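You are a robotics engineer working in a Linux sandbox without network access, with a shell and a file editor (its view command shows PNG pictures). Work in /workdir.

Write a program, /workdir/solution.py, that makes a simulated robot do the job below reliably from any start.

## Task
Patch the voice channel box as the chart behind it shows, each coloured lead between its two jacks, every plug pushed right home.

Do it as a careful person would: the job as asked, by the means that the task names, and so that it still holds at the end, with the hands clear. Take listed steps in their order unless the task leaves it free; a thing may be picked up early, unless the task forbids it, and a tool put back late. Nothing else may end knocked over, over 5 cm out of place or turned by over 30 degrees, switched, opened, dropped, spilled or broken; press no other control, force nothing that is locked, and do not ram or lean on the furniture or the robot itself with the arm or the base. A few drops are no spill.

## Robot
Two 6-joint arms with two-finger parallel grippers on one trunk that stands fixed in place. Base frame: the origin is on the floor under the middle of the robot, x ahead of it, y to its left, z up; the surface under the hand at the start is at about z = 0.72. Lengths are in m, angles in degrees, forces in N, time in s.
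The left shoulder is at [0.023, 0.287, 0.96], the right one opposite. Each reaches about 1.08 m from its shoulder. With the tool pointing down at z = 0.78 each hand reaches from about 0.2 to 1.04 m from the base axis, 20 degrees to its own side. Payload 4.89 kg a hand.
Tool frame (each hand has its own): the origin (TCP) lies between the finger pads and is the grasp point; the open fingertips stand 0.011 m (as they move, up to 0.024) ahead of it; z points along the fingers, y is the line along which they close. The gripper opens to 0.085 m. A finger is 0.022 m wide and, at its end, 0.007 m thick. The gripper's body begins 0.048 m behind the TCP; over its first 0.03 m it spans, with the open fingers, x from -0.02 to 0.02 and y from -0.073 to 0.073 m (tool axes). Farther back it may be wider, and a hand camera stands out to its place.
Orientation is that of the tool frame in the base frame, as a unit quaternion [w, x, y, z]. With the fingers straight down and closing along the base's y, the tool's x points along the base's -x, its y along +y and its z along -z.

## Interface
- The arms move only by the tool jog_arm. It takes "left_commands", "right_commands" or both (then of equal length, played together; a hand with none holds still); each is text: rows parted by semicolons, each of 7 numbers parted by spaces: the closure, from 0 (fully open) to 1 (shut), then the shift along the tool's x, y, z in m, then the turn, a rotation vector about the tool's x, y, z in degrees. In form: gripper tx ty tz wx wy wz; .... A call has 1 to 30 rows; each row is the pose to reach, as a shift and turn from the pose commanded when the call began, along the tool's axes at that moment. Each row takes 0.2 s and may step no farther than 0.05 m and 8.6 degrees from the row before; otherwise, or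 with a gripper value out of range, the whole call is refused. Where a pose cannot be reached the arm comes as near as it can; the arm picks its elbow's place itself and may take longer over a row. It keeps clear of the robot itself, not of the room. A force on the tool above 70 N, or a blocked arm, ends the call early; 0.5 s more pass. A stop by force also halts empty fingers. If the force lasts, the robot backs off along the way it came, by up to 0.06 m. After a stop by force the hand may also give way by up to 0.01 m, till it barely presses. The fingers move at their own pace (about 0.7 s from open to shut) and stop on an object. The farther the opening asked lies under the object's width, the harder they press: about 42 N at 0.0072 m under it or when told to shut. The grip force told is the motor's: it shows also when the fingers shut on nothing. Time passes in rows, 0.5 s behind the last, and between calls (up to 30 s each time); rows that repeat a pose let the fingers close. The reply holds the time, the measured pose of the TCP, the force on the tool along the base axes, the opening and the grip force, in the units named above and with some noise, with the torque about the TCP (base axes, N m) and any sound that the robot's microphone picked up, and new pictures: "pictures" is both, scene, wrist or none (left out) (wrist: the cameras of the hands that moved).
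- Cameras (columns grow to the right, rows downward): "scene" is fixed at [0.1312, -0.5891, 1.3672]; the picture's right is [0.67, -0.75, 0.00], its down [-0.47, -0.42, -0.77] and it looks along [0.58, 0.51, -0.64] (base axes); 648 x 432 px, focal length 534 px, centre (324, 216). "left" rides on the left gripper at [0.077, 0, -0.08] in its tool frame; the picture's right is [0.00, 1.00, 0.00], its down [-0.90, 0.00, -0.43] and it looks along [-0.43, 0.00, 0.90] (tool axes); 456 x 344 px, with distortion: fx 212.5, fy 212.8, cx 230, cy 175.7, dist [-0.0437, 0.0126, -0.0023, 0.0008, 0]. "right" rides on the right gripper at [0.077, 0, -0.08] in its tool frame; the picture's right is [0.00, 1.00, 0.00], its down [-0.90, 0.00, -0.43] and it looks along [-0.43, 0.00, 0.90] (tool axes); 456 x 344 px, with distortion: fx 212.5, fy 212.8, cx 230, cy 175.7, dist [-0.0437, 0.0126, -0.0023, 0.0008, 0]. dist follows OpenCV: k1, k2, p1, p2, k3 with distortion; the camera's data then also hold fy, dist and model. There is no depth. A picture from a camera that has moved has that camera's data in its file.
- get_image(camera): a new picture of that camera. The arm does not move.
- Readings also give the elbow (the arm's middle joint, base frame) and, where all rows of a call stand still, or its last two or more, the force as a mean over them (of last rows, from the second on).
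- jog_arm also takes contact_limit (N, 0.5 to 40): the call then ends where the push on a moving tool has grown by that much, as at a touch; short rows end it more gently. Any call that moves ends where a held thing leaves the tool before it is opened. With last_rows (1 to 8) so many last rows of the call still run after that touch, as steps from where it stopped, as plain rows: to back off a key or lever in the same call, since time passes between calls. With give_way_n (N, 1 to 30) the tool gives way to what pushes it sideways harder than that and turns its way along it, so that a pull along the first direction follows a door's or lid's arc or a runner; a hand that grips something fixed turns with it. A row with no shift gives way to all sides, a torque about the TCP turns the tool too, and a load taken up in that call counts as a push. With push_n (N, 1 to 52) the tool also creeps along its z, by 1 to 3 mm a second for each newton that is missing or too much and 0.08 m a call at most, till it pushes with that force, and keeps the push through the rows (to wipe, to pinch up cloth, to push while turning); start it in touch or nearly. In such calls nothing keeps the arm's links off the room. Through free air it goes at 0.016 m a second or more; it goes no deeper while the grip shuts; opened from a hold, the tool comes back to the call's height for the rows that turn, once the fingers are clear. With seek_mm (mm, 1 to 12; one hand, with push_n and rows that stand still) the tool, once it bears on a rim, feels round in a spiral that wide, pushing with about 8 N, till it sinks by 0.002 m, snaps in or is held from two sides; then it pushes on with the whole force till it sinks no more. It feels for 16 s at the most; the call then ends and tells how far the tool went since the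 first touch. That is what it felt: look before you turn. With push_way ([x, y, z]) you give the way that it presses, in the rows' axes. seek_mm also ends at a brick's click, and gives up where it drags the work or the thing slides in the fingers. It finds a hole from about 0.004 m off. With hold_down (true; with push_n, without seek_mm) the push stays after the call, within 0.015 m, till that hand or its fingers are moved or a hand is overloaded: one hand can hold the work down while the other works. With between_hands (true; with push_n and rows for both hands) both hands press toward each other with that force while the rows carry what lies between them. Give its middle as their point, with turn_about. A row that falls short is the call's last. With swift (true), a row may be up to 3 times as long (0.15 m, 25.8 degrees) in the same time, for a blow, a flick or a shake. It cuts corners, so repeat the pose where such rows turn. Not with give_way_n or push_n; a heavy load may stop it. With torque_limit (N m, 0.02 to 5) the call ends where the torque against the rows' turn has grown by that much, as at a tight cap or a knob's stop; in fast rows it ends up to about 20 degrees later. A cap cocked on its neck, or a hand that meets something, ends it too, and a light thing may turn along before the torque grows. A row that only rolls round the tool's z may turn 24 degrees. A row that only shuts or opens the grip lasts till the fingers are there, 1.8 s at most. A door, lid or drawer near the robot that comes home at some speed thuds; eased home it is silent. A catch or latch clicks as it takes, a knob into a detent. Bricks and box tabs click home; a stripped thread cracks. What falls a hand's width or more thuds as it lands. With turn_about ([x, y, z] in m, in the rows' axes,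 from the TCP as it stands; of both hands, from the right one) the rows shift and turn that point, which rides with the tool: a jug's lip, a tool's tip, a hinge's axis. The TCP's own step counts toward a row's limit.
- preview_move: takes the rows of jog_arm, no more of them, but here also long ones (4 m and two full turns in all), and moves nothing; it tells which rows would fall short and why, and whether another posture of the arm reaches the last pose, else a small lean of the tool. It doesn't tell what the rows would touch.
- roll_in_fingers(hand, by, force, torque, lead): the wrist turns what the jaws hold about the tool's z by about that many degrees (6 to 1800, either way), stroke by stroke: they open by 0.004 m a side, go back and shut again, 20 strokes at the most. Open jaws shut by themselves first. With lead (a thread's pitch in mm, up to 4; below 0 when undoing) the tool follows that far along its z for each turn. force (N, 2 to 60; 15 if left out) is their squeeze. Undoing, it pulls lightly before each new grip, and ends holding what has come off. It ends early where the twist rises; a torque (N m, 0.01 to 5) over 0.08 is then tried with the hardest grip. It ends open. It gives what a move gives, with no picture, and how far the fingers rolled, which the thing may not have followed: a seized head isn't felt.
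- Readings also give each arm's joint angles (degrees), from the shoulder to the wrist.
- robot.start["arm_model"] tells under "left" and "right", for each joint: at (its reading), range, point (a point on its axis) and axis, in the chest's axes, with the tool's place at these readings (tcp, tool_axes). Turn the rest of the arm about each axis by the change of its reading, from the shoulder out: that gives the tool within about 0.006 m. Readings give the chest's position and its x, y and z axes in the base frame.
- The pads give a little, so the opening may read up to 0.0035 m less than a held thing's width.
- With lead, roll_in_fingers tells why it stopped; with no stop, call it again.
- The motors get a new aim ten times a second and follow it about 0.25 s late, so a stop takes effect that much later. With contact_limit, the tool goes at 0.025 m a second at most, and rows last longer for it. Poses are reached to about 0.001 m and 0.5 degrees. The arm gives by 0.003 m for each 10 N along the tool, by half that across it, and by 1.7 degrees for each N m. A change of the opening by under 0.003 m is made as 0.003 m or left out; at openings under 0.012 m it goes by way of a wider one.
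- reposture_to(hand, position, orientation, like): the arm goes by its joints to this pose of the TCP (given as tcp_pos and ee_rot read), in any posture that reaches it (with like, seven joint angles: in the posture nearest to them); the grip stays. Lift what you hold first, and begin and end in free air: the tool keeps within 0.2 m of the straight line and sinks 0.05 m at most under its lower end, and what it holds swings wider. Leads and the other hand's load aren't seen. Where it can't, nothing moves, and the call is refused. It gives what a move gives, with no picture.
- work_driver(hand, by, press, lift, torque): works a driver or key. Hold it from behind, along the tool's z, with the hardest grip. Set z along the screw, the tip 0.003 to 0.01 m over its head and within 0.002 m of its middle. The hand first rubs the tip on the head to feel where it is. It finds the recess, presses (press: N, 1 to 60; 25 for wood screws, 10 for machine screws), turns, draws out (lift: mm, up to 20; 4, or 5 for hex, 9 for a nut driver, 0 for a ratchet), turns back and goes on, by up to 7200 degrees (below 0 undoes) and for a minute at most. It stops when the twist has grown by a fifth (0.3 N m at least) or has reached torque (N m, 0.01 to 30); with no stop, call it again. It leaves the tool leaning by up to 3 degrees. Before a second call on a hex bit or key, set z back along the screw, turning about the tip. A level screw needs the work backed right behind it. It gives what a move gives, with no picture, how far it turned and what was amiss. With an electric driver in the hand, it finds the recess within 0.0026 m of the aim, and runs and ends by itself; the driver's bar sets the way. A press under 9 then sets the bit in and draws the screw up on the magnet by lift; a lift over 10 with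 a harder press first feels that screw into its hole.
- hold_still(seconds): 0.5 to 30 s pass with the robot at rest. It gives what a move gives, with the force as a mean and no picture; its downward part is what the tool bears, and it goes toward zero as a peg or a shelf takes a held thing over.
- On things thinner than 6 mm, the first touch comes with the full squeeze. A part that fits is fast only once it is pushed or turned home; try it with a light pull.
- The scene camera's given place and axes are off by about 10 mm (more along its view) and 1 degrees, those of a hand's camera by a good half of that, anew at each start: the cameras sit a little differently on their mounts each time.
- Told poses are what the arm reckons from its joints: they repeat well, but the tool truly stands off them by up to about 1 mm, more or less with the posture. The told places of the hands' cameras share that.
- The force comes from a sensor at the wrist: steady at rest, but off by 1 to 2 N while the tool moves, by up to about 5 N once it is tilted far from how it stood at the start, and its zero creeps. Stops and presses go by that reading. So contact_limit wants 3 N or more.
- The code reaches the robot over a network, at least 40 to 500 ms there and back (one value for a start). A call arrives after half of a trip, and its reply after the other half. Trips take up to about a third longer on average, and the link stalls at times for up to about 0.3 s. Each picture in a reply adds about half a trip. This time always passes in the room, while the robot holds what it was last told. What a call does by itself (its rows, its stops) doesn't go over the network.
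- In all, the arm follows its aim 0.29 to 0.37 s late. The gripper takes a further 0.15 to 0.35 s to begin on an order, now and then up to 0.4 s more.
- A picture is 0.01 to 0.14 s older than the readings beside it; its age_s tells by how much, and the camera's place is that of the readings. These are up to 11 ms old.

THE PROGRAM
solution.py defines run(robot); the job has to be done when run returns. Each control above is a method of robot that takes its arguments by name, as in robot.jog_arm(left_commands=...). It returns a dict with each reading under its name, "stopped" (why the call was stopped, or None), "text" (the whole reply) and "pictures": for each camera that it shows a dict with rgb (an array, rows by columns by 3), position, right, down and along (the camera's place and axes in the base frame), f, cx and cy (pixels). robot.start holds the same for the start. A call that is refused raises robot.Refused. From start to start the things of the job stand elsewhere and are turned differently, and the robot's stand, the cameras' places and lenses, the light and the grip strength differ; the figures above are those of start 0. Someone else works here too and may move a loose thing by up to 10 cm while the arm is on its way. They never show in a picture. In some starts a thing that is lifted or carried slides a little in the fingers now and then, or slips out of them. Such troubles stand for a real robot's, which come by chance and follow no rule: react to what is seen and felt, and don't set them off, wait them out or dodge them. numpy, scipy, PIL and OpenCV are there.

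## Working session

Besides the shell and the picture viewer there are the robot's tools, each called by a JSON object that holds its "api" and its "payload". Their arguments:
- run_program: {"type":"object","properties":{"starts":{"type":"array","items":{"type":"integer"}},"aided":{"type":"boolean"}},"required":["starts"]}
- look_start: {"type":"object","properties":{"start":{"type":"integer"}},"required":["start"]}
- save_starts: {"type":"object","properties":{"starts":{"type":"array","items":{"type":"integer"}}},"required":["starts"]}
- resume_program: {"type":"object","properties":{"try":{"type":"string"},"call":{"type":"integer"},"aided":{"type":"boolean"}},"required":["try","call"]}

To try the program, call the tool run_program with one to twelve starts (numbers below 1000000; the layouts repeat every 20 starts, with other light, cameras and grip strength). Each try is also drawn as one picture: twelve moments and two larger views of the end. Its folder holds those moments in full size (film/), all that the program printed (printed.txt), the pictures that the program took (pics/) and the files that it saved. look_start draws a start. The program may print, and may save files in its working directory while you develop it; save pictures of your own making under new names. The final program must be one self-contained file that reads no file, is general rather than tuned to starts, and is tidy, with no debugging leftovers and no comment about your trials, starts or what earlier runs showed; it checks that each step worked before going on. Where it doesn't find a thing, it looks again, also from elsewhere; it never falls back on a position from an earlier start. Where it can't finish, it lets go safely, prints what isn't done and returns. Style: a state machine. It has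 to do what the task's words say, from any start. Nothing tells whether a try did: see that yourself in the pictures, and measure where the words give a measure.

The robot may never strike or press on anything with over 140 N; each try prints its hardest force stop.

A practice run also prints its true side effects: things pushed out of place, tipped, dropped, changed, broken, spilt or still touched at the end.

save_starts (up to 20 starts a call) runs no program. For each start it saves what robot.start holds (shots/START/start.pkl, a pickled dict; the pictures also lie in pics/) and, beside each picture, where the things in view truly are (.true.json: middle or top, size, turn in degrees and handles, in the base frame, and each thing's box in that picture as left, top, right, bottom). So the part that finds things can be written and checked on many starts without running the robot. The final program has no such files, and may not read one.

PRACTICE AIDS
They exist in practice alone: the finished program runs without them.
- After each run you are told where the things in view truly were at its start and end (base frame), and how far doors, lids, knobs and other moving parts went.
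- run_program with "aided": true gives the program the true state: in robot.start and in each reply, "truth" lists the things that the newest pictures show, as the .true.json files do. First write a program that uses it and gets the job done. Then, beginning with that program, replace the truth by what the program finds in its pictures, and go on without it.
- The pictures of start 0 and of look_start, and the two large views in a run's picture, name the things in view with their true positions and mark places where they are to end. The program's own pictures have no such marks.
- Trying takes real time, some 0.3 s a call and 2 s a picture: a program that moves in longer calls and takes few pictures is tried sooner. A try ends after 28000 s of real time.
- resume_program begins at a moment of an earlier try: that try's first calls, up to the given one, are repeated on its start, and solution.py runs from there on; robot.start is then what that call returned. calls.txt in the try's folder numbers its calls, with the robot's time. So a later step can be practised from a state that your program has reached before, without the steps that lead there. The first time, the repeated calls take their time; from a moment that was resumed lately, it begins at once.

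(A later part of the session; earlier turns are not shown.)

```bash
cd /workdir/dev && ls && wc -l src/* && cat build.sh ed.py n.sh && cat src/10_head.py src/20_view.py
```

```text
_built.py
a1.py
aim.pkl
base.py
build.sh
cal5.pkl
crop.py
devtail.py
dp.py
e1.py
e2.py
e3.py
e4.py
ed.py
ev.pkl
ev.py
eva.py
evv.py
geo.py
ih.py
ih2.py
jk.py
lg.py
lib.py
m0.png
m1.png
m2.png
m3.png
mkset.py
mont.py
n.sh
ph.py
resume.py
set.pkl
sh.py
show.py
sides.py
src
src_v1
src_v2
src_v3_tandem
src_v4
t1.py
t2.py
t3.py
t4.py
t5.py
t6.py
t7.py
t8.py
t9.py
tilt.py
tops.py
wd.py
x1.py
x2.py
x3.py
z.png
z1.png
z2.png
z3.png
  115 src/10_head.py
   81 src/20_view.py
  201 src/30_panel.py
  195 src/40_plugs.py
  186 src/50_room.py
   92 src/60_arm.py
  203 src/70_plans.py
  453 src/80_job.py
 1526 total
#!/bin/bash
# build.sh [extra file]: development build; build.sh final: the clean program
cd /workdir/dev
if [ "$1" = final ]; then cat src/[0-9]*.py > ../solution.py; else cat src/[0-9]*.py devtail.py $1 > ../solution.py; fi
python3 -c "import ast;ast.parse(open('/workdir/solution.py').read())" && wc -l ../solution.py
def sub(f,*pairs):
    s=open(f).read()
    for a,b in pairs:
        if isinstance(a,tuple):
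            i=s.index(a[0]); j=s.index(a[1],i); s=s[:i]+b+s[j:]
        else:
            assert s.count(a)==1,(f,a,s.count(a)); s=s.replace(a,b)
    open(f,'w').write(s)
#!/bin/bash
# n.sh run [start]: compact notes
for f in /workdir/runs/$(printf %03d $((10#$1)))_start${2:-*}/notes.txt; do echo "== $f" | sed 's/.*runs.//'; grep -v -E "find_plugs|best_grasp|measure_plug|seat_and_rest|find_box|calibrate|read_chart|survey|standing_score" $f | sed -E "s/ [0-9]+s\]/]/; s/\('(I|O)[A-Z]*', ([0-9])\)/\1\2/; s/stopped in row ([0-9]+) \([a-z]+ hand\):/r\1/; s/ open 0.0/ o/; s/ +/ /g" | cut -c1-150; done
"""Patches the voice channel box as its chart shows.

The hand cameras are calibrated on the box's panel, the wiring is read from the chart, and the
leads are patched one by one.  A plug is taken from the table with the hand slanted along it, so
that a quarter turn of the wrist points the pin down with the hand in front of the jack.  A plug
that cannot be taken like that is first carried to a free spot in front of the box.
"""
import itertools
from collections import Counter
from dataclasses import dataclass, replace

import cv2
import numpy as np
from scipy import ndimage
from scipy.optimize import least_squares, minimize
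from scipy.spatial.distance import cdist
from scipy.spatial.transform import Rotation

HANDS = ("left", "right")
SIDE = {"left": 1.0, "right": -1.0}
UP = np.array([0.0, 0.0, 1.0])
TABLE_Z = 0.72
CLUTTER_HEIGHT = 0.11

# The left arm (the right one is its mirror image) and the hand, in the tool frame.
SHOULDER_PLACE = np.array([0.06, 0.42, 0.96])
UPPER_ARM, FOREARM = 0.425, 0.392
WRIST_OFFSET, WRIST_LINK, HAND_LENGTH = 0.1333, 0.0997, 0.242
MOST_WRIST_FOLD = 47.0
CAMERA_PLACE = np.array([0.077, 0.0, -0.08])
CAMERA_LOOK = np.array([-0.43, 0.0, 0.903])
CAMERA_TILT = 25.5
PAD_HALF_WIDTH = 0.011
PAD_END = 0.0235
FULL_OPENING = 0.085
GRASP_OPENING = 0.025
RELEASE_OPENING = 0.021
PARKING_PLACE = np.array([0.39, 0.56, 1.10])
ARMS_APART = 0.03

# The box and its panel: u runs to the right, v toward the front edge.
PANEL_HEIGHT = 0.046
BOX_HALF = np.array([0.140, 0.070])
MODULE_WIDTH = 0.041
MODULE_HALF_LENGTH = 0.066
RING_RADIUS = 0.0096
ROW_V = {"OUT": -0.002, "IN": 0.040}
MODULES = ("MIC PRE", "GATE", "DE-ESS", "COMP", "EQ", "REC")
MODULE_RGB = np.array([(1.55, 0.60, 0.55), (0.78, 0.78, 0.78), (0.45, 0.98, 0.62),
                       (0.50, 0.80, 1.30), (1.50, 1.15, 0.45), (1.00, 0.75, 1.20)])
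RING_RGB = {"OUT": np.full(3, 2.0), "IN": np.full(3, 0.4)}
JACKS = [("OUT", column) for column in range(5)] + [("IN", column) for column in range(1, 6)]

# The chart: a leaning sheet with an enlarged drawing of the panel.
CHART_SLOPE = 62.0
CHART_SCALE = 1.178
CHART_DRAWING_UP = 0.179
CHART_HALF_WIDTH = 0.21
CHART_LENGTH = 0.30

# A plug, measured along its axis from the barrel's middle toward the tip.
COLOURS = ("red", "yellow", "white", "blue")
PLUG_RADIUS = 0.0065
BARREL_HALF = 0.013
SHOULDER = 0.019
TIP = 0.049
TAIL = -0.024

TETHER = 0.23
HANG_HEIGHT = 1.14
PIN = TIP - SHOULDER
LIFT_OVER_JACK = PIN + 0.005
LIFT_OVER_CORDS = PIN + 0.075
HOME_WITHIN = 0.0009
MOST_TRIES = 14
MOST_SWEEPS = 4


def unit(vector):
    vector = np.asarray(vector, float)
    return vector / np.linalg.norm(vector, axis=-1, keepdims=True)


def heading(degrees):
    """Level unit vector, turned from straight ahead to the left."""
    angle = np.radians(degrees)
    return np.array([np.cos(angle), np.sin(angle), 0.0])


def bearing(vector):
    return float(np.degrees(np.arctan2(vector[1], vector[0])))


def wrapped(degrees):
    return (degrees + 180.0) % 360.0 - 180.0


def bell(value, width):
    return np.exp(-0.5 * (value / width) ** 2)


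def flat_distance(a, b):
    return np.linalg.norm((np.asarray(a) - np.asarray(b))[..., :2], axis=-1)


def best_of(options):
    return max(options, key=lambda option: option[0])[1]


def segment_distance(points, start, end):
    run = end - start
    share = np.clip((points - start) @ run / max(run @ run, 1e-12), 0.0, 1.0)
    return np.linalg.norm(points - start - share[..., None] * run, axis=-1)


# ---------------------------------------------------------------- pictures

class View:
    """A picture with its camera.  mount is the camera's shift and turn from its told place."""

    def __init__(self, picture, mount):
        self.picture = picture
        self.rgb = np.asarray(picture["rgb"], np.float32)
        self.focal = np.array([picture["f"], picture.get("fy", picture["f"])], float)
        self.centre = np.array([picture["cx"], picture["cy"]], float) - 0.5
        self.dist = np.array(picture.get("dist", np.zeros(5)), float)
        left, _, right = np.linalg.svd(np.stack([picture[k] for k in ("right", "down", "along")], 1))
        self.told_axes = left @ right
        self.told_place = np.array(picture["position"], float)
        self.set_mount(mount)
        self.cache = {}

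    def set_mount(self, mount):
        self.place = self.told_place + self.told_axes @ mount[:3]
        self.axes = self.told_axes @ Rotation.from_rotvec(mount[3:]).as_matrix()

    def project(self, points):
        local = (np.asarray(points) - self.place) @ self.axes
        depth = np.maximum(local[..., 2], 1e-3)
        x, y = np.clip(local[..., 0] / depth, -2, 2), np.clip(local[..., 1] / depth, -2, 2)
        k1, k2, p1, p2, k3 = self.dist
        r = x * x + y * y
        gain = 1 + r * (k1 + r * (k2 + r * k3))
        bent = np.stack([x * gain + 2 * p1 * x * y + p2 * (r + 2 * x * x),
                         y * gain + p1 * (r + 2 * y * y) + 2 * p2 * x * y], -1)
        return np.where(local[..., 2:] > 0.01, bent * self.focal + self.centre, -1e3)

    def sees(self, points, margin=2):
        pixels = self.project(points)
        return np.all((pixels >= margin) & (pixels < np.array(self.rgb.shape[1::-1]) - margin), -1)

    def sample(self, image, points):
        """The image's values where a grid of points appears; zero outside the picture."""
        pixels = self.project(points).astype(np.float32)
        grid = pixels.reshape(-1, pixels.shape[-2], 2)
        return cv2.remap(image, grid, None, cv2.INTER_LINEAR).reshape(pixels.shape[:-1] + image.shape[2:])

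    def table_colour(self):
        if "table" not in self.cache:
            x, y = np.mgrid[0.30:0.85:0.005, -0.45:0.45:0.005]
            points = np.stack([x, y, np.full_like(x, TABLE_Z)], -1)
            seen = self.sample(self.rgb, points)[self.sees(points)]
            if len(seen) < 200:
                seen = self.rgb.reshape(-1, 3)
            top = seen.max(1)
            grey = seen[(top - seen.min(1) < 0.25 * top) & (top > 55)]
            self.cache["table"] = np.median(grey, 0) if len(grey) > 20 else np.full(3, 110.0, np.float32)
        return self.cache["table"]

    def balanced(self):
        """The picture in units of the table's grey."""
        if "balanced" not in self.cache:
            self.cache["balanced"] = self.rgb / self.table_colour()
        return self.cache["balanced"]

    def likeness(self, colour):
        """About 1 where the picture shows a lead of this colour, about 0 elsewhere."""
        if colour not in self.cache:
            self.cache[colour] = colour_likeness(self.balanced(), colour)
        return self.cache[colour]


def colour_likeness(rgb, colour):
    r, g, b = rgb[..., 0], rgb[..., 1], rgb[..., 2]
    top = rgb.max(-1) + 0.15
    if colour == "red":
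        value = (r - np.maximum(g, b) - np.abs(g - b)) / top / 0.55
    elif colour == "yellow":
        value = (np.minimum(r, g) - b - np.maximum(np.abs(r - 1.15 * g) - 0.2 * g, 0)) / top / 0.58
    elif colour == "blue":
        value = (b - r - 2 * np.maximum(r - g, 0) - 2 * np.maximum(g - 0.8 * b, 0)) / top / 0.57
    else:
        value = (rgb.min(-1) - 0.5 * (rgb.max(-1) - rgb.min(-1)) - 0.85) / 0.75
    return np.clip(value, 0.0, 1.2).astype(np.float32)
```

```bash
cd /workdir/dev && cat src/40_plugs.py src/50_room.py
```

```text
# ---------------------------------------------------------------- plugs

@dataclass
class Plug:
    """A plug: the middle of its barrel and the way that its pin points."""
    colour: str
    middle: np.ndarray
    way: np.ndarray
    score: float = 0.0

    def point(self, along):
        return self.middle + np.multiply.outer(along, self.way)

    def rise(self):
        return float(np.degrees(np.arcsin(self.way[2])))


class Outline:
    """How much of its lead's colour a plug shows at points along and across it."""

    def __init__(self, white, step):
        along, across = np.mgrid[-0.027:0.058 if white else 0.027:step, -0.0105:0.0106:step]
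        cone = np.interp(along, [TAIL, -BARREL_HALF], [0.0023, 0.0044])
        radius = np.select([along < -BARREL_HALF, along < SHOULDER, along < TIP], [cone, PLUG_RADIUS, 0.0032], 0.0)

        def soft(inside):
            return 0.5 + 0.5 * np.tanh(inside / 0.001)

        def part(start, end, width):
            return soft(along - start) * soft(end - along) * soft(width - np.abs(across))

        body = part(-1.0, -BARREL_HALF, cone) + part(-BARREL_HALF, BARREL_HALF, PLUG_RADIUS)
        weight = np.ones_like(body)
        if white:
            collar, pin = part(BARREL_HALF, SHOULDER, PLUG_RADIUS), part(SHOULDER, TIP, 0.0028)
            body = body + 0.65 * collar + 0.45 * pin
            weight = np.where(along > SHOULDER + 0.006, 0.3, 1.0) * (1 - 0.7 * (collar + pin))
        self.along, self.across = along.ravel(), across.ravel()
        self.toward = np.sqrt(np.maximum(radius ** 2 - across ** 2, 0.0)).ravel()
        self.mirror = np.arange(body.size).reshape(body.shape)[:, ::-1].ravel()
        self.beside = soft(np.abs(across) - radius - 0.001).ravel()
        self.weight = weight.ravel() / weight.sum()
        centred = body.ravel() - self.weight @ body.ravel()
        self.signal = self.weight * centred / np.sqrt(self.weight @ centred ** 2)

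    def match(self, view, colour, middles, ways, crowded=False):
        """Correlation of the picture with plugs at these poses; a crowded one may have a neighbour on one side."""
        across = unit(np.cross(ways, view.place - middles))
        toward = np.cross(across, ways)
        points = middles[:, None] + np.einsum("kp,kni->npi", [self.along, self.across, self.toward],
                                              [ways, across, toward])
        seen = view.sample(view.likeness(colour), points)
        if crowded:
            seen = seen - 0.8 * self.beside * np.maximum(seen - seen[:, self.mirror] - 0.2, 0.0)
        seen = seen - (seen @ self.weight)[:, None]
        return seen @ self.signal / np.sqrt(seen ** 2 @ self.weight + 0.003)


OUTLINES = {(white, fine): Outline(white, 0.001 if fine else 0.0021)
            for white in (False, True) for fine in (False, True)}


def direction(yaw, pitch):
    return np.stack([np.cos(yaw) * np.cos(pitch), np.sin(yaw) * np.cos(pitch), np.sin(pitch) + 0 * yaw], -1)


def on_table(views, place):
    """Where a plug would lie on the table that the pictures show at about this place."""
    ray = np.mean([unit(place - view.place) for view in views], 0)
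    return place + ray * (TABLE_Z + PLUG_RADIUS - place[2]) / ray[2]


def fit_plug(views, plug, free):
    """Draws a plug onto the pictures; one that is not free is taken to lie level on the table."""
    outline = OUTLINES[plug.colour == "white", True]
    middle = plug.middle if free else on_table(views, plug.middle)
    start = np.r_[middle[:2], np.arctan2(plug.way[1], plug.way[0]), middle[2], np.arcsin(plug.way[2]) * free]
    count = 5 if free else 3
    steps = np.array([0.002, 0.002, 0.1, 0.002, 0.1])

    def pose(change):
        x, y, yaw, z, pitch = start + np.r_[change, np.zeros(5 - count)] * steps
        return np.array([[x, y, z]]), direction(yaw, pitch)[None]

    def misfit(change):
        middles, ways = pose(change)
        sunk = max(TABLE_Z - middles[0, 2] - min(TIP * ways[0, 2], -0.002), 0.0)
        return 5 * sunk - np.mean([outline.match(view, plug.colour, middles, ways, not free)[0] for view in views])

    fit = minimize(misfit, np.zeros(count), method="Nelder-Mead",
                   options={"initial_simplex": np.r_[np.zeros((1, count)), np.eye(count)],
                            "xatol": 0.03, "fatol": 3e-4, "maxfev": 400})
    middles, ways = pose(fit.x)
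    return Plug(plug.colour, middles[0], ways[0], float(-fit.fun))


def cord_trail(view, plug):
    """How faint the best trail of a lead's colour gets on its way out from a plug's tail, to beyond a pin's length."""
    along, across = np.mgrid[-0.022:-0.066:-0.001, -0.04:0.0401:0.001]
    aside = unit(np.cross(plug.way, view.place - plug.middle))
    rows = view.sample(view.likeness(plug.colour), plug.point(along) + across[..., None] * aside)
    trail = np.where(np.abs(across[0]) < 0.003, 1.0, 0.0)
    for row in rows:
        trail = np.minimum(ndimage.maximum_filter1d(trail, 5), row)
    return trail.max()


def right_way_round(views, plug):
    """A white plug looks much the same from both ends, but its cord leaves only one."""
    turned = replace(plug, way=-plug.way)
    if plug.colour == "white" and sum(cord_trail(view, turned) - cord_trail(view, plug) for view in views) > 0:
        return turned
    return plug


def measure_plug(views, plug):
    """A plug as pictures from both its sides show it; one that is all but level lies flat on the table."""
    free = fit_plug(views, right_way_round(views, fit_plug(views, plug, True)), True)
    level = fit_plug(views, right_way_round(views, plug), False)
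    all_but_level = free.middle[2] < TABLE_Z + PLUG_RADIUS + 0.0012 and abs(free.rise()) < 5
    return level if all_but_level or level.score > free.score + 0.03 else free


def barrel_spots(views, colour, middle, half, heights):
    """Places where all the pictures show a patch of the colour about as wide as a barrel."""
    step = 0.002
    grid = np.pad(uv_grid(*half, step), ((0, 0), (0, 0), (0, 1))) + [middle[0], middle[1], 0.0]
    small, large, larger = (cv2.getStructuringElement(cv2.MORPH_ELLIPSE, (n, n)) for n in (4, 11, 13))

    def narrow(view, height):
        seen = view.sample(view.likeness(colour), grid + UP * height)
        return cv2.erode(seen, small) - cv2.dilate(cv2.erode(seen, large), larger)

    strength = np.array([cv2.GaussianBlur(np.min([narrow(view, height) for view in views], 0), (0, 0), 1.5)
                         for height in heights])
    level, best = strength.argmax(0), strength.max(0)
    peaks = np.argwhere((best == ndimage.maximum_filter(best, 9)) & (best > 0.25))
    peaks = sorted(map(tuple, peaks), key=lambda at: -best[at])[:10]
    return [grid[at] + UP * heights[level[at]] for at in peaks]


def plug_at(views, colour, spot):
    """The plug that best explains a patch of colour, lying level if the pictures allow that."""
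    outline = OUTLINES[colour == "white", False]
    yaws = np.radians(np.arange(0, 360, 15.0))

    def fitted(centre, pitches, free):
        ways = np.concatenate([direction(yaws, np.radians(pitch)) for pitch in pitches])
        shifts = np.repeat([-0.007, 0.0, 0.007], len(ways))
        ways = np.tile(ways, (3, 1))
        middles = centre + ways * shifts[:, None]
        scores = np.mean([outline.match(view, colour, middles, ways, not free) for view in views], 0)
        best = np.argmax(scores)
        guess = Plug(colour, middles[best], ways[best], scores[best])
        if guess.score < 0.4:
            return guess
        return fit_plug(views, right_way_round(views, fit_plug(views, guess, free)), free)

    free = fitted(spot, (0, -25, -50, -75, 25, 50), True)
    if free.middle[2] < TABLE_Z + 0.04:
        level = fitted(on_table(views, free.middle), (0,), False)
        if level.score > free.score - 0.02:
            return level
    return free


def find_plugs(views, colour, middle, half, least):
    """The plugs of one colour that two or more pictures show at middle and round it, the clearest first."""
    heights = TABLE_Z + PLUG_RADIUS + np.arange(0.0, 0.085, 0.0077)
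    spots = [spot for band in np.split(heights, [3]) for spot in barrel_spots(views, colour, middle, half, band)]
    plugs = [plug_at(views, colour, spot) for spot in spots + [middle]]
    kept = []
    for plug in sorted(plugs, key=lambda plug: -plug.score):
        if plug.score > least and all(np.linalg.norm(plug.middle - other.middle) > 0.011 for other in kept):
            kept.append(plug)
    return kept


def proud_by(view, foot):
    """How far a plug stands out of its jack, told by the edge that its barrel's top rim makes in a close picture."""
    toward = unit((view.place - foot) * [1, 1, 0])
    proud, angle = np.mgrid[-0.0025:0.0061:0.00025, -1.1:1.11:0.1][..., None]
    rim = (foot + UP * (SHOULDER + BARREL_HALF + proud)
           + PLUG_RADIUS * (toward * np.cos(angle) + np.cross(UP, toward) * np.sin(angle)))
    edge = ndimage.gaussian_filter1d(np.sqrt(view.sample(view.rgb, rim)), 1.5, axis=0, order=1)
    return proud[np.argmax(np.sqrt(np.linalg.norm(edge, axis=-1)).mean(1)), 0, 0]


def standing_score(views, colour, foot):
    """How well the clearest of some pictures shows a plug of this colour standing in a jack."""
    shifts = np.mgrid[-0.002:0.0021:0.001, -0.002:0.0021:0.001, -0.001:0.0011:0.001].reshape(3, -1).T
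    middles, ways = foot + UP * SHOULDER + shifts, np.tile(-UP, (len(shifts), 1))
    return max(OUTLINES[colour == "white", True].match(view, colour, middles, ways).max() for view in views)


# ---------------------------------------------------------------- the arms' shape and the room

def tool_axes(yaw, pitch):
    ahead, lean = heading(yaw), np.radians(pitch)
    return np.stack([-ahead * np.cos(lean) - UP * np.sin(lean), heading(yaw + 90),
                     ahead * np.sin(lean) - UP * np.cos(lean)], 1)


@dataclass
class Pose:
    """A place of the TCP.  The hand faces yaw, away from its camera, and leans that way by pitch."""
    place: np.ndarray
    yaw: float
    pitch: float

    def axes(self):
        return tool_axes(self.yaw, self.pitch)

    def shifted(self, shift):
        return Pose(self.place + shift, self.yaw, self.pitch)

    def backed(self, distance):
        return self.shifted(-distance * self.axes()[:, 2])

    def raised_to(self, height):
        return self.shifted(UP * max(height - self.place[2], 0.0))

    def towards(self, other, share):
        return Pose(self.place + share * (other.place - self.place), self.yaw + share * (other.yaw - self.yaw),
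                    self.pitch + share * (other.pitch - self.pitch))

    def steps_to(self, other, step, turn):
        return max(np.linalg.norm(other.place - self.place) / step,
                   np.hypot(other.yaw - self.yaw, other.pitch - self.pitch) / turn)

    def to_tool(self, plug):
        return Plug(plug.colour, (plug.middle - self.place) @ self.axes(), plug.way @ self.axes(), plug.score)

    def to_room(self, held):
        return Plug(held.colour, self.place + self.axes() @ held.middle, self.axes() @ held.way, held.score)


def pose_with(local, place, yaw, pitch):
    """The pose that brings a point of the tool frame to this place."""
    return Pose(place - tool_axes(yaw, pitch) @ local, yaw, pitch)


def camera_pose(target, distance, yaw, tilt):
    """The pose whose camera looks at target, tilted from straight down toward yaw."""
    return pose_with(CAMERA_PLACE + CAMERA_LOOK * distance, target, yaw, tilt - CAMERA_TILT)


def arm_joints(hand, pose):
    """The arm's joints from the wrist to the elbow, and how many degrees the tightest has to spare."""
    side, tool = SIDE[hand], pose.axes()[:, 2]
    shoulder = SHOULDER_PLACE * [1.0, side, 1.0]
    wrist = pose.place - HAND_LENGTH * tool
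    turn = bearing(wrist - shoulder) + side * np.degrees(np.arcsin(min(WRIST_OFFSET / flat_distance(wrist, shoulder), 1)))
    ahead, across = heading(turn), heading(turn + 90)
    link = unit(np.cross(tool, across))
    knuckle = wrist - WRIST_LINK * link
    forearm_end = knuckle + side * WRIST_OFFSET * across
    out, up = (forearm_end - shoulder) @ ahead, forearm_end[2] - shoulder[2]
    bend = np.arccos(np.clip((out ** 2 + up ** 2 - UPPER_ARM ** 2 - FOREARM ** 2) / (2 * UPPER_ARM * FOREARM), -1, 1))
    lift = np.arctan2(out, up) - np.arctan2(FOREARM * np.sin(bend), UPPER_ARM + FOREARM * np.cos(bend))
    elbow = shoulder + UPPER_ARM * (ahead * np.sin(lift) + UP * np.cos(lift))
    facing = -pose.axes()[:, 0]
    roll = np.degrees(np.arctan2(np.cross(facing, link) @ tool, facing @ link))
    roll = pose.yaw - turn + wrapped(roll - pose.yaw + turn)
    fold = np.degrees(np.arcsin(side * tool @ across))
    spare = min(np.degrees(bend) - 20, 160 - np.degrees(bend), 170 - abs(roll), 90 - abs(np.degrees(lift)),
                MOST_WRIST_FOLD - fold, fold + 65)
    return np.array([wrist, knuckle, forearm_end, elbow]), spare


def hand_balls(opening):
    """Balls (x, y, z, radius) that fill the gripper and its camera, in the tool frame."""
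    half = opening / 2
    finger = [(0.006, half + 0.003, z, 0.005) for z in (0.018, 0.009, 0.0, -0.009)]
    finger += [(0.008, half + 0.005, -0.020, 0.012), (0.006, half + 0.017, -0.033, 0.015),
               (0.004, 0.036 + 0.45 * half, -0.050, 0.017), (0.002, 0.043 + 0.3 * half, -0.068, 0.019)]
    balls = [(x * a, y * b, z, radius) for x, y, z, radius in finger for a in (-1, 1) for b in (-1, 1)]
    balls += [(0.0, y, -0.072, 0.024) for y in (-0.018, 0.018)]
    balls += [(0.0, 0.0, z, 0.042) for z in (-0.11, -0.14, -0.17, -0.20)]
    return np.array(balls + [(0.08, 0.0, -0.095, 0.028), (0.05, 0.0, -0.115, 0.025), (-0.036, 0.0, -0.10, 0.026)])


def arm_balls(hand, pose, opening):
    """Balls that fill an arm, as centres and radii, and the degrees that its joints have to spare."""
    joints, spare = arm_joints(hand, pose)
    links = np.concatenate([np.linspace(a, b, 4) for a, b in zip(joints, joints[1:])])
    balls = hand_balls(opening)
    return (np.r_[pose.place + balls[:, :3] @ pose.axes().T, links],
            np.r_[balls[:, 3], np.full(len(links), 0.062)], spare)


def other_hand(hand):
    return HANDS[hand == HANDS[0]]


def parking_pose(hand):
    return Pose(PARKING_PLACE * [1.0, SIDE[hand], 1.0], 0.0, 0.0)


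PARKED = {hand: arm_balls(hand, parking_pose(hand), FULL_OPENING) for hand in HANDS}


def block_distance(local, half):
    outside = np.abs(local) - half
    return np.linalg.norm(np.maximum(outside, 0), axis=-1) + np.minimum(outside.max(-1), 0)


class Room:
    """What is known of the table: the box, the chart, the seated plugs and where the top is bare."""
    STEP = 0.004
    CELLS = np.stack(np.meshgrid(np.arange(0.33, 1.0, STEP), np.arange(-0.66, 0.66, STEP), [TABLE_Z],
                                 indexing="ij"), -1)[:, :, 0]

    def __init__(self):
        self.box = None
        self.chart = None
        self.seated = {}
        self.covered = np.zeros(self.CELLS.shape[:2], bool)
        self.to_clutter = np.ones(self.covered.shape)
        self.to_anything = np.ones(self.covered.shape)

    def map_table(self, views, colour=None):
        """Takes over what the pictures show of the table; a lead of this colour counts as gone."""
        seen, bare = np.zeros((2,) + self.covered.shape, bool)
        for view in views:
            rgb = view.sample(cv2.GaussianBlur(view.balanced(), (0, 0), 0.8), self.CELLS)
            top = rgb.max(-1)
            clear = ndimage.binary_erosion(view.sees(self.CELLS) & (top > 0.3), iterations=2)
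            seen |= clear
            bare |= clear & (top - rgb.min(-1) < 0.12 * top + 0.05) & (top > 0.42) & (top < 1.35)
            if colour is not None:
                own = view.sample(view.likeness(colour), self.CELLS) > 0.4
                bare |= ndimage.binary_dilation(own & ~ndimage.binary_opening(own, iterations=3), iterations=2)
        self.covered[seen] = ~bare[seen]
        solid = ndimage.binary_opening(self.covered, np.ones((7, 7))) & ~self.in_lane(self.CELLS, 0.0)
        self.to_clutter = ndimage.distance_transform_edt(~solid, self.STEP) if solid.any() else np.ones(solid.shape)
        self.to_anything = ndimage.distance_transform_edt(~self.covered, self.STEP)

    def on_map(self, field, points):
        cells = (points[..., :2] - self.CELLS[0, 0, :2]) / self.STEP
        return ndimage.map_coordinates(field, np.moveaxis(cells, -1, 0), order=1, mode="nearest")

    def in_lane(self, points, margin):
        """Whether points lie in the strip of table that leads up to the chart."""
        return np.abs(points[..., 1] - (self.chart or self.box).middle[1]) < CHART_HALF_WIDTH + margin

    def to_box(self, points, swell=0.0):
        """Distance from the box; swell widens it and raises its top."""
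        local = (points - self.box.middle + UP * PANEL_HEIGHT) @ np.r_[self.box.axes(), [UP]].T
        return block_distance(local, np.r_[BOX_HALF + swell / 3, PANEL_HEIGHT + swell])

    def to_chart(self, points):
        across, down = self.chart.axes()
        face = np.cross(down, across)
        centre = self.chart.middle + down * (CHART_DRAWING_UP - CHART_LENGTH / 2) - face * 0.03
        return block_distance((points - centre) @ np.array([across, down, face]).T,
                              np.array([CHART_HALF_WIDTH, CHART_LENGTH / 2, 0.03]))

    def distance(self, points, passing, but):
        """Distance from all that stands on the table; a passing hand keeps off the patched cords too."""
        gaps = [np.hypot(self.on_map(self.to_clutter, points), np.maximum(points[:, 2] - TABLE_Z - CLUTTER_HEIGHT, 0))]
        if self.box is not None:
            gaps.append(self.to_box(points, 0.17 if passing and self.seated else 0.0))
        if self.chart is not None:
            gaps.append(self.to_chart(points))
        for jack in set(self.seated) - {but}:
            foot = self.box.jack(jack)
            gaps.append(segment_distance(points, foot, foot + UP * (SHOULDER + BARREL_HALF)) - PLUG_RADIUS)
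            gaps.append(segment_distance(points, foot, foot + UP * 0.06) - 0.002)
        return np.min(gaps, 0)

    def clearance(self, hand, pose, opening, passing=False, other=None, but=None):
        """How far an arm stays off the room and the other arm (parked, unless given); negative if it cannot get there."""
        centres, radii, spare = arm_balls(hand, pose, opening)
        gaps = self.distance(centres, passing, but) - radii
        gaps = np.where(radii > 0.018, np.minimum(gaps, centres[:, 2] - TABLE_Z - radii), gaps)
        other_centres, other_radii, _ = arm_balls(other.hand, other.pose, other.opening) if other else PARKED[other_hand(hand)]
        gaps = np.minimum(gaps, (cdist(centres, other_centres) - other_radii).min(1) - radii - ARMS_APART)
        return float(gaps.min() if spare >= 0 else min(gaps.min(), 0.002 * spare - 0.005))
```

```bash
cd /workdir/dev && cat src/60_arm.py src/70_plans.py
```

```text
# ---------------------------------------------------------------- moving an arm

class Arm:
    """One arm with its latest readings, its camera's mount and the pose that it was last told."""

    def __init__(self, robot, hand):
        self.robot = robot
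        self.hand = hand
        self.mount = np.zeros(6)
        self.closure = 0.0
        self.heard = ""
        self.pose = Pose(np.zeros(3), 0.0, 0.0)
        self.take(robot.start)
        self.told_place, self.told_turn = self.pose.place, self.turn

    def take(self, reply):
        w, x, y, z = reply[f"{self.hand}_ee_rot"]
        self.turn = Rotation.from_quat([x, y, z, w])
        axes = self.turn.as_matrix()
        yaw = self.pose.yaw + wrapped(bearing(axes[:, 1]) - 90 - self.pose.yaw)
        pitch = np.degrees(np.arctan2(-axes[2, 0], -axes[2, 2]))
        self.pose = Pose(np.array(reply[f"{self.hand}_tcp_pos"], float), yaw, pitch)
        self.opening = reply[f"{self.hand}_opening"]
        self.force = np.linalg.norm(reply[f"{self.hand}_force"])
        self.stopped = reply["stopped"]
        self.heard += str(reply.get("heard", ""))

    def jog(self, places, turns, **options):
        """Sends poses as rows, which count from the told pose; tells whether the last one was reached."""
        back = self.told_turn.inv()
        rows = np.c_[np.full(len(places), self.closure), back.apply(places - self.told_place),
                     (back * turns).as_rotvec(degrees=True)]
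        text = ";".join(" ".join(f"{value:.5f}" for value in row) for row in rows)
        try:
            reply = self.robot.jog_arm(**{f"{self.hand}_commands": text}, **options)
        except self.robot.Refused:
            return False
        self.take(reply)
        run, miss = places[-1] - self.told_place, self.pose.place - places[-1]
        turn_miss = (turns[-1].inv() * self.turn).as_rotvec()
        close = np.linalg.norm(miss) < 0.006 and np.linalg.norm(turn_miss) < 0.05
        if "row's line" in (self.stopped or "") and np.linalg.norm(rows[-1, 4:]) < 1:
            self.told_place, self.told_turn = places[-1] + run * (miss @ run) / max(run @ run, 1e-12), turns[-1]
        elif self.stopped or ("out of reach" in reply["text"] and not close):
            self.told_place, self.told_turn = self.pose.place, self.turn
        else:
            trust = np.interp(np.linalg.norm(run), [0.0, 0.2], [0.15, 0.6]) * (self.force < 8)
            self.told_place = places[-1] + trust * miss
            self.told_turn = turns[-1] * Rotation.from_rotvec(trust * turn_miss)
        return close and not self.stopped

    def stand(self, count):
        self.jog(np.tile(self.told_place, (count, 1)), Rotation.concatenate([self.told_turn] * count))

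    def move(self, goal, step=0.03, turn=5.0, **options):
        """Goes straight to a pose, gently at both ends; tells whether it got there."""
        start = Pose(self.told_place, self.pose.yaw, self.pose.pitch)
        lean = (Rotation.from_matrix(start.axes()).inv() * self.told_turn).as_rotvec(degrees=True)
        count = int(start.steps_to(goal, step, turn) + np.linalg.norm(lean) / turn) + 1
        shares = np.arange(1, count + 1) / count
        if "contact_limit" not in options and count <= 28:
            shares = shares ** 2 * (3 - 2 * shares)
        for part in np.array_split(shares, (count + 27) // 28):
            part = np.r_[part, part[-1], part[-1]]
            poses = [start.towards(goal, share) for share in part]
            turns = (Rotation.from_matrix([pose.axes() for pose in poses])
                     * Rotation.from_rotvec(np.outer(1 - part, lean), degrees=True))
            if not self.jog(np.array([pose.place for pose in poses]), turns, **options):
                return False
        return True

    def feel(self, goal, limit, step=0.005):
        """Goes slowly to a pose, but no farther than a push of limit newtons."""
        return self.move(goal, step=step, turn=3.0, contact_limit=limit)

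    def feel_along(self, poses, limit):
        return all(self.feel(pose, limit) for pose in poses)

    def grip(self, opening):
        self.closure = float(np.clip(1 - opening / FULL_OPENING, 0.0, 1.0))
        self.stand(3)

    def holds_plug(self):
        return self.closure == 1.0 and abs(self.opening - 2 * PLUG_RADIUS) < 0.0018

    def holds_something(self):
        return self.closure == 1.0 and self.opening > 0.0015

    def view(self):
        return View(self.robot.get_image(camera=self.hand)["pictures"][self.hand], self.mount)


# ---------------------------------------------------------------- planning

@dataclass
class Grasp:
    """A way to take a plug; a direct one lets it go on into a jack."""
    hand: str
    plug: Plug
    pose: Pose
    direct: bool
    merit: float

    def lookout(self):
        return self.pose.backed(0.06).shifted(UP * 0.02)

    def fitted_to(self, plug):
        """The same grasp on a better measure of its plug."""
        yaw = self.pose.yaw + wrapped(bearing(plug.way) - bearing(self.plug.way))
        pitch = self.pose.pitch - self.direct * (plug.rise() - self.plug.rise())
        return Grasp(self.hand, plug, grasp_pose(plug, yaw, pitch), self.direct, self.merit)


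def own_yaw(hand, yaw):
    """The yaw among its full turns that lies in the range of this arm's wrist."""
    return wrapped(yaw + 30 * SIDE[hand]) - 30 * SIDE[hand]


def grasp_pose(plug, yaw, pitch):
    """The pose whose pads reach well under the plug's axis and end short of its shoulder."""
    along = plug.way @ tool_axes(yaw, pitch)
    along = along * np.sign(along[0])
    low_side = -1.0 if along[2] > -1e-6 else 1.0
    corner = np.array([low_side * PAD_HALF_WIDTH, 0.0, PAD_END])
    middle = (corner - 0.005 * np.array([-along[2], 0.0, along[0]])
              - low_side * along * max(2 * PAD_HALF_WIDTH * along[0] - BARREL_HALF, 0.002))
    return pose_with(middle, plug.middle, yaw, pitch)


def grasps(room, plug, hands, direct):
    """The ways to take a plug that the arms can reach."""
    tail = bearing(-plug.way)
    if direct:
        options = [(tail, -slant - plug.rise(), abs(slant - 45) / 30) for slant in (45, 40, 35)]
    else:
        options = [(tail + flip, pitch, abs(pitch) / 100 + flip / 2000)
                   for flip in (0, 180) for pitch in (0, -15, 15, -30, 30)]
    for hand, (yaw, pitch, cost) in itertools.product(hands, options):
        grasp = Grasp(hand, plug, grasp_pose(plug, own_yaw(hand, yaw), pitch), direct, 0.0)
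        gap = min(room.clearance(hand, pose, GRASP_OPENING) for pose in (grasp.pose, grasp.lookout()))
        wrist = grasp.pose.backed(HAND_LENGTH).place
        tall_things_near = wrist[0] > room.box.middle[0] - 0.1 and not room.in_lane(wrist, 0.04)
        if gap > (0.008 if direct else -0.002) and not (tall_things_near and abs(pitch) > 20):
            grasp.merit = (direct + 30 * min(gap, 0.025) - cost + 0.1 * SIDE[hand] * np.tanh(wrist[1] / 0.15)
                           - 0.2 * abs(plug.middle[1] - room.box.middle[1]))
            yield grasp


def best_grasp(room, plugs, hands):
    found = [grasp for plug in plugs for direct in (True, False) for grasp in grasps(room, plug, hands, direct)]
    return max(found, key=lambda grasp: grasp.merit, default=None)


def side_lookouts(room, grasp):
    """Poses that show a plug from both sides of the hand's way to it."""
    for side in (-1, 1):
        poses = [grasp.lookout().shifted(heading(grasp.pose.yaw + 90) * side * 0.07 + UP * height)
                 for height in (0.03, 0.06, 0.10)]
        yield from [pose for pose in poses if room.clearance(grasp.hand, pose, FULL_OPENING) > 0.025][:1]


def squarely_held(colour):
    """A plug in the tool frame, as a faultless direct grasp holds it."""
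    plug = Plug(colour, np.zeros(3), heading(180))
    return grasp_pose(plug, 0.0, -45.0).to_tool(plug)


def upright_pose(held, place, yaw):
    """The pose that holds a plug pin down with its shoulder at this place."""
    return pose_with(held.point(SHOULDER), place, yaw, np.degrees(np.arctan2(held.way[0], held.way[2])))


def way_out(seat):
    """The poses by which the hand leaves a plug that is home, with the fingers trailing over the cords."""
    away = -heading(seat.yaw)
    return [seat.backed(0.03), seat.shifted(away * 0.11 + UP * 0.045), seat.shifted(away * 0.19 + UP * 0.10)]


def way_out_of_loop(seat):
    """The same for a hand over whose back a cord has fallen: it stands upright, so that the cord slides off."""
    return [seat.backed(0.03)] + [Pose(seat.place - heading(seat.yaw) * back + UP * rise, seat.yaw, pitch)
                                  for back, rise, pitch in ((0.09, 0.03, 0), (0.17, 0.0, -15), (0.25, 0.02, -15))]


def seats(room, hand, held, jack):
    """Poses with the plug home in its jack, each with a merit for keeping off the other plugs."""
    for turn in range(-45, 46, 5):
        pose = upright_pose(held, room.box.jack(jack), room.box.yaw + turn)
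        way = [pose, pose.shifted(UP * PIN / 2), pose.shifted(UP * LIFT_OVER_CORDS)] + way_out(pose)
        gap = min(room.clearance(hand, at, RELEASE_OPENING, but=jack) for at in way)
        yield 400 * min(gap, 0.005) - abs(turn) / 100, pose


def sweeps(room, hand, skim, jack, turn):
    """Four strokes of the pin along the panel, away from its jack and as long as there is room."""
    spot = room.box.jack(jack)
    for way in map(heading, room.box.yaw + turn + np.arange(0, 360, 90)):
        def free(length):
            uv = room.box.axes() @ (spot + way * length - room.box.middle)
            return (np.all(np.abs(uv) < BOX_HALF - 0.003)
                    and all(flat_distance(spot + way * length, room.box.jack(other)) > 0.017 for other in room.seated)
                    and room.clearance(hand, skim.shifted(way * length), 2 * PLUG_RADIUS) > 0.001)

        yield skim.shifted(way * max(itertools.takewhile(free, np.arange(0.004, 0.045, 0.002)), default=0.0))


def resting_places(room, colour, jack):
    """Places for a plug within its cord's reach of a jack, each with a merit for being bare and easy to grasp."""
    anchor = room.box.jack(jack)
    for turn in range(-66, 67, 6):
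        way = heading(room.box.yaw + 180 + turn)
        plug = Plug(colour, anchor + way * TETHER + UP * (TABLE_Z + PLUG_RADIUS - anchor[2]), way)
        free = room.on_map(room.to_anything, plug.point(np.linspace(-0.05, TIP, 8))).min()
        off_plugs = min([segment_distance(room.box.jack(other), anchor, anchor + way * TETHER)
                         for other in room.seated if other != jack] + [0.03])
        dragged = Plug(colour, plug.point(-0.02), way)
        direct = max((grasp.merit for grasp in grasps(room, dragged, HANDS, True)), default=0.0)
        yield 30 * min(free, 0.04) + 20 * off_plugs + direct - abs(turn) / 200, plug


def taut_line(room, hand, held, jack, lying):
    """Two poses on a steep line from a seated plug, the second beyond its cord's reach; lying is the hand's pose at the table."""
    top = room.box.jack(jack) + UP * (SHOULDER - TAIL)
    way = unit(unit((lying.place - top) * [1, 1, 0]) + UP * 1.7)
    for lean in (50, 35, 20, 0):
        poses = [pose_with(held.point(TAIL), top + way * length, lying.yaw, -lean * np.sign(held.way[0]))
                 for length in (0.17, 0.33)]
        if all(room.clearance(hand, pose, GRASP_OPENING) > 0.02 for pose in poses):
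            break
    return poses


def seat_and_rest(room, hand, held, jack):
    """A seat for a lead's first plug and a place for the other one, to which the cord runs well aside of the pin."""
    pairs = itertools.product(seats(room, hand, held, jack), resting_places(room, held.colour, jack))
    return best_of((seat_merit + rest_merit + min(abs(wrapped(bearing(-rest.way) - seat.yaw)), 70) / 25, (seat, rest))
                   for (seat_merit, seat), (rest_merit, rest) in pairs)


class MouthSearch:
    """The odds of where a jack's mouth lies from where the pin is expected, learnt from light touches.

    A plug turns in the fingers far more easily than it moves across them, so most of the doubt
    lies ahead of the hand and behind it.  A touch near the mouth sinks into its bevel.
    """
    AHEAD, ASIDE, LEVEL = np.meshgrid(np.arange(-0.008, 0.0101, 0.0005), np.arange(-0.003, 0.0031, 0.0005),
                                      np.arange(-0.006, 0.0061, 0.0005), indexing="ij")

    def __init__(self):
        self.odds = ((4 * bell(self.AHEAD - 0.0005, 0.001) + bell(self.AHEAD - 0.003, 0.005))
                     * (bell(self.ASIDE, 0.0007) + 0.03) * (bell(self.LEVEL, 0.0012) + 0.05))

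    def best(self):
        chance = ndimage.gaussian_filter(self.odds.sum(2), 1.6)
        at = np.unravel_index(np.argmax(chance), chance.shape) + (0,)
        return self.AHEAD[at], self.ASIDE[at]

    def missed(self, ahead, aside, sunk):
        off = np.hypot(self.AHEAD - ahead, self.ASIDE - aside)
        bevel = np.interp(off, [0.001, 0.002, 0.003, 0.004], [0.003, 0.002, 0.0006, 0.0])
        self.odds *= (bell(sunk - self.LEVEL - bevel, 0.0008) + 0.02) * np.interp(off, [0.0008, 0.002], [0.05, 1.0])
        self.odds = ndimage.gaussian_filter1d(self.odds, 1.0, axis=0) / self.odds.sum()


def route(room, arm, goal, other):
    """The lowest way over the table that keeps an arm clear, as a list of poses, and by how much it does."""
    def gap(pose):
        return room.clearance(arm.hand, pose, arm.opening, True, other)

    ends = [(pose.place, gap(pose) - 0.002) for pose in (arm.pose, goal)]

    def margin(pose):
        return gap(pose) - min([0.028] + [least + 0.15 * np.linalg.norm(pose.place - end) for end, least in ends])

    options = []
    for upright, height in itertools.product((False, True), (0.0, 0.90, 0.96, 1.02, 1.08)):
        high = [pose.raised_to(height) for pose in (arm.pose, goal)]
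        poses = [arm.pose] + [Pose(pose.place, pose.yaw, 10.0) if upright else pose for pose in high] + [goal]
        least = min(margin(a.towards(b, share)) for a, b in zip(poses, poses[1:])
                    for share in np.linspace(0, 1, 2 + int(a.steps_to(b, 0.03, 10))))
        options.append((least, [b for a, b in zip(poses, poses[1:]) if a.steps_to(b, 0.001, 0.2) > 1]))
        if least >= 0:
            break
    return max(options, key=lambda option: option[0])


def patching_order(wiring):
    """The colours in an order that leaves the way to each OUT jack free of a plug in front of it."""
    def blocked(order):
        return sum(wiring[early][1][1] == wiring[late][0][1] for early, late in itertools.combinations(order, 2))

    from_the_right = sorted(wiring, key=lambda colour: -sum(column for _, column in wiring[colour]))
    return list(min(itertools.permutations(from_the_right), key=blocked))
```

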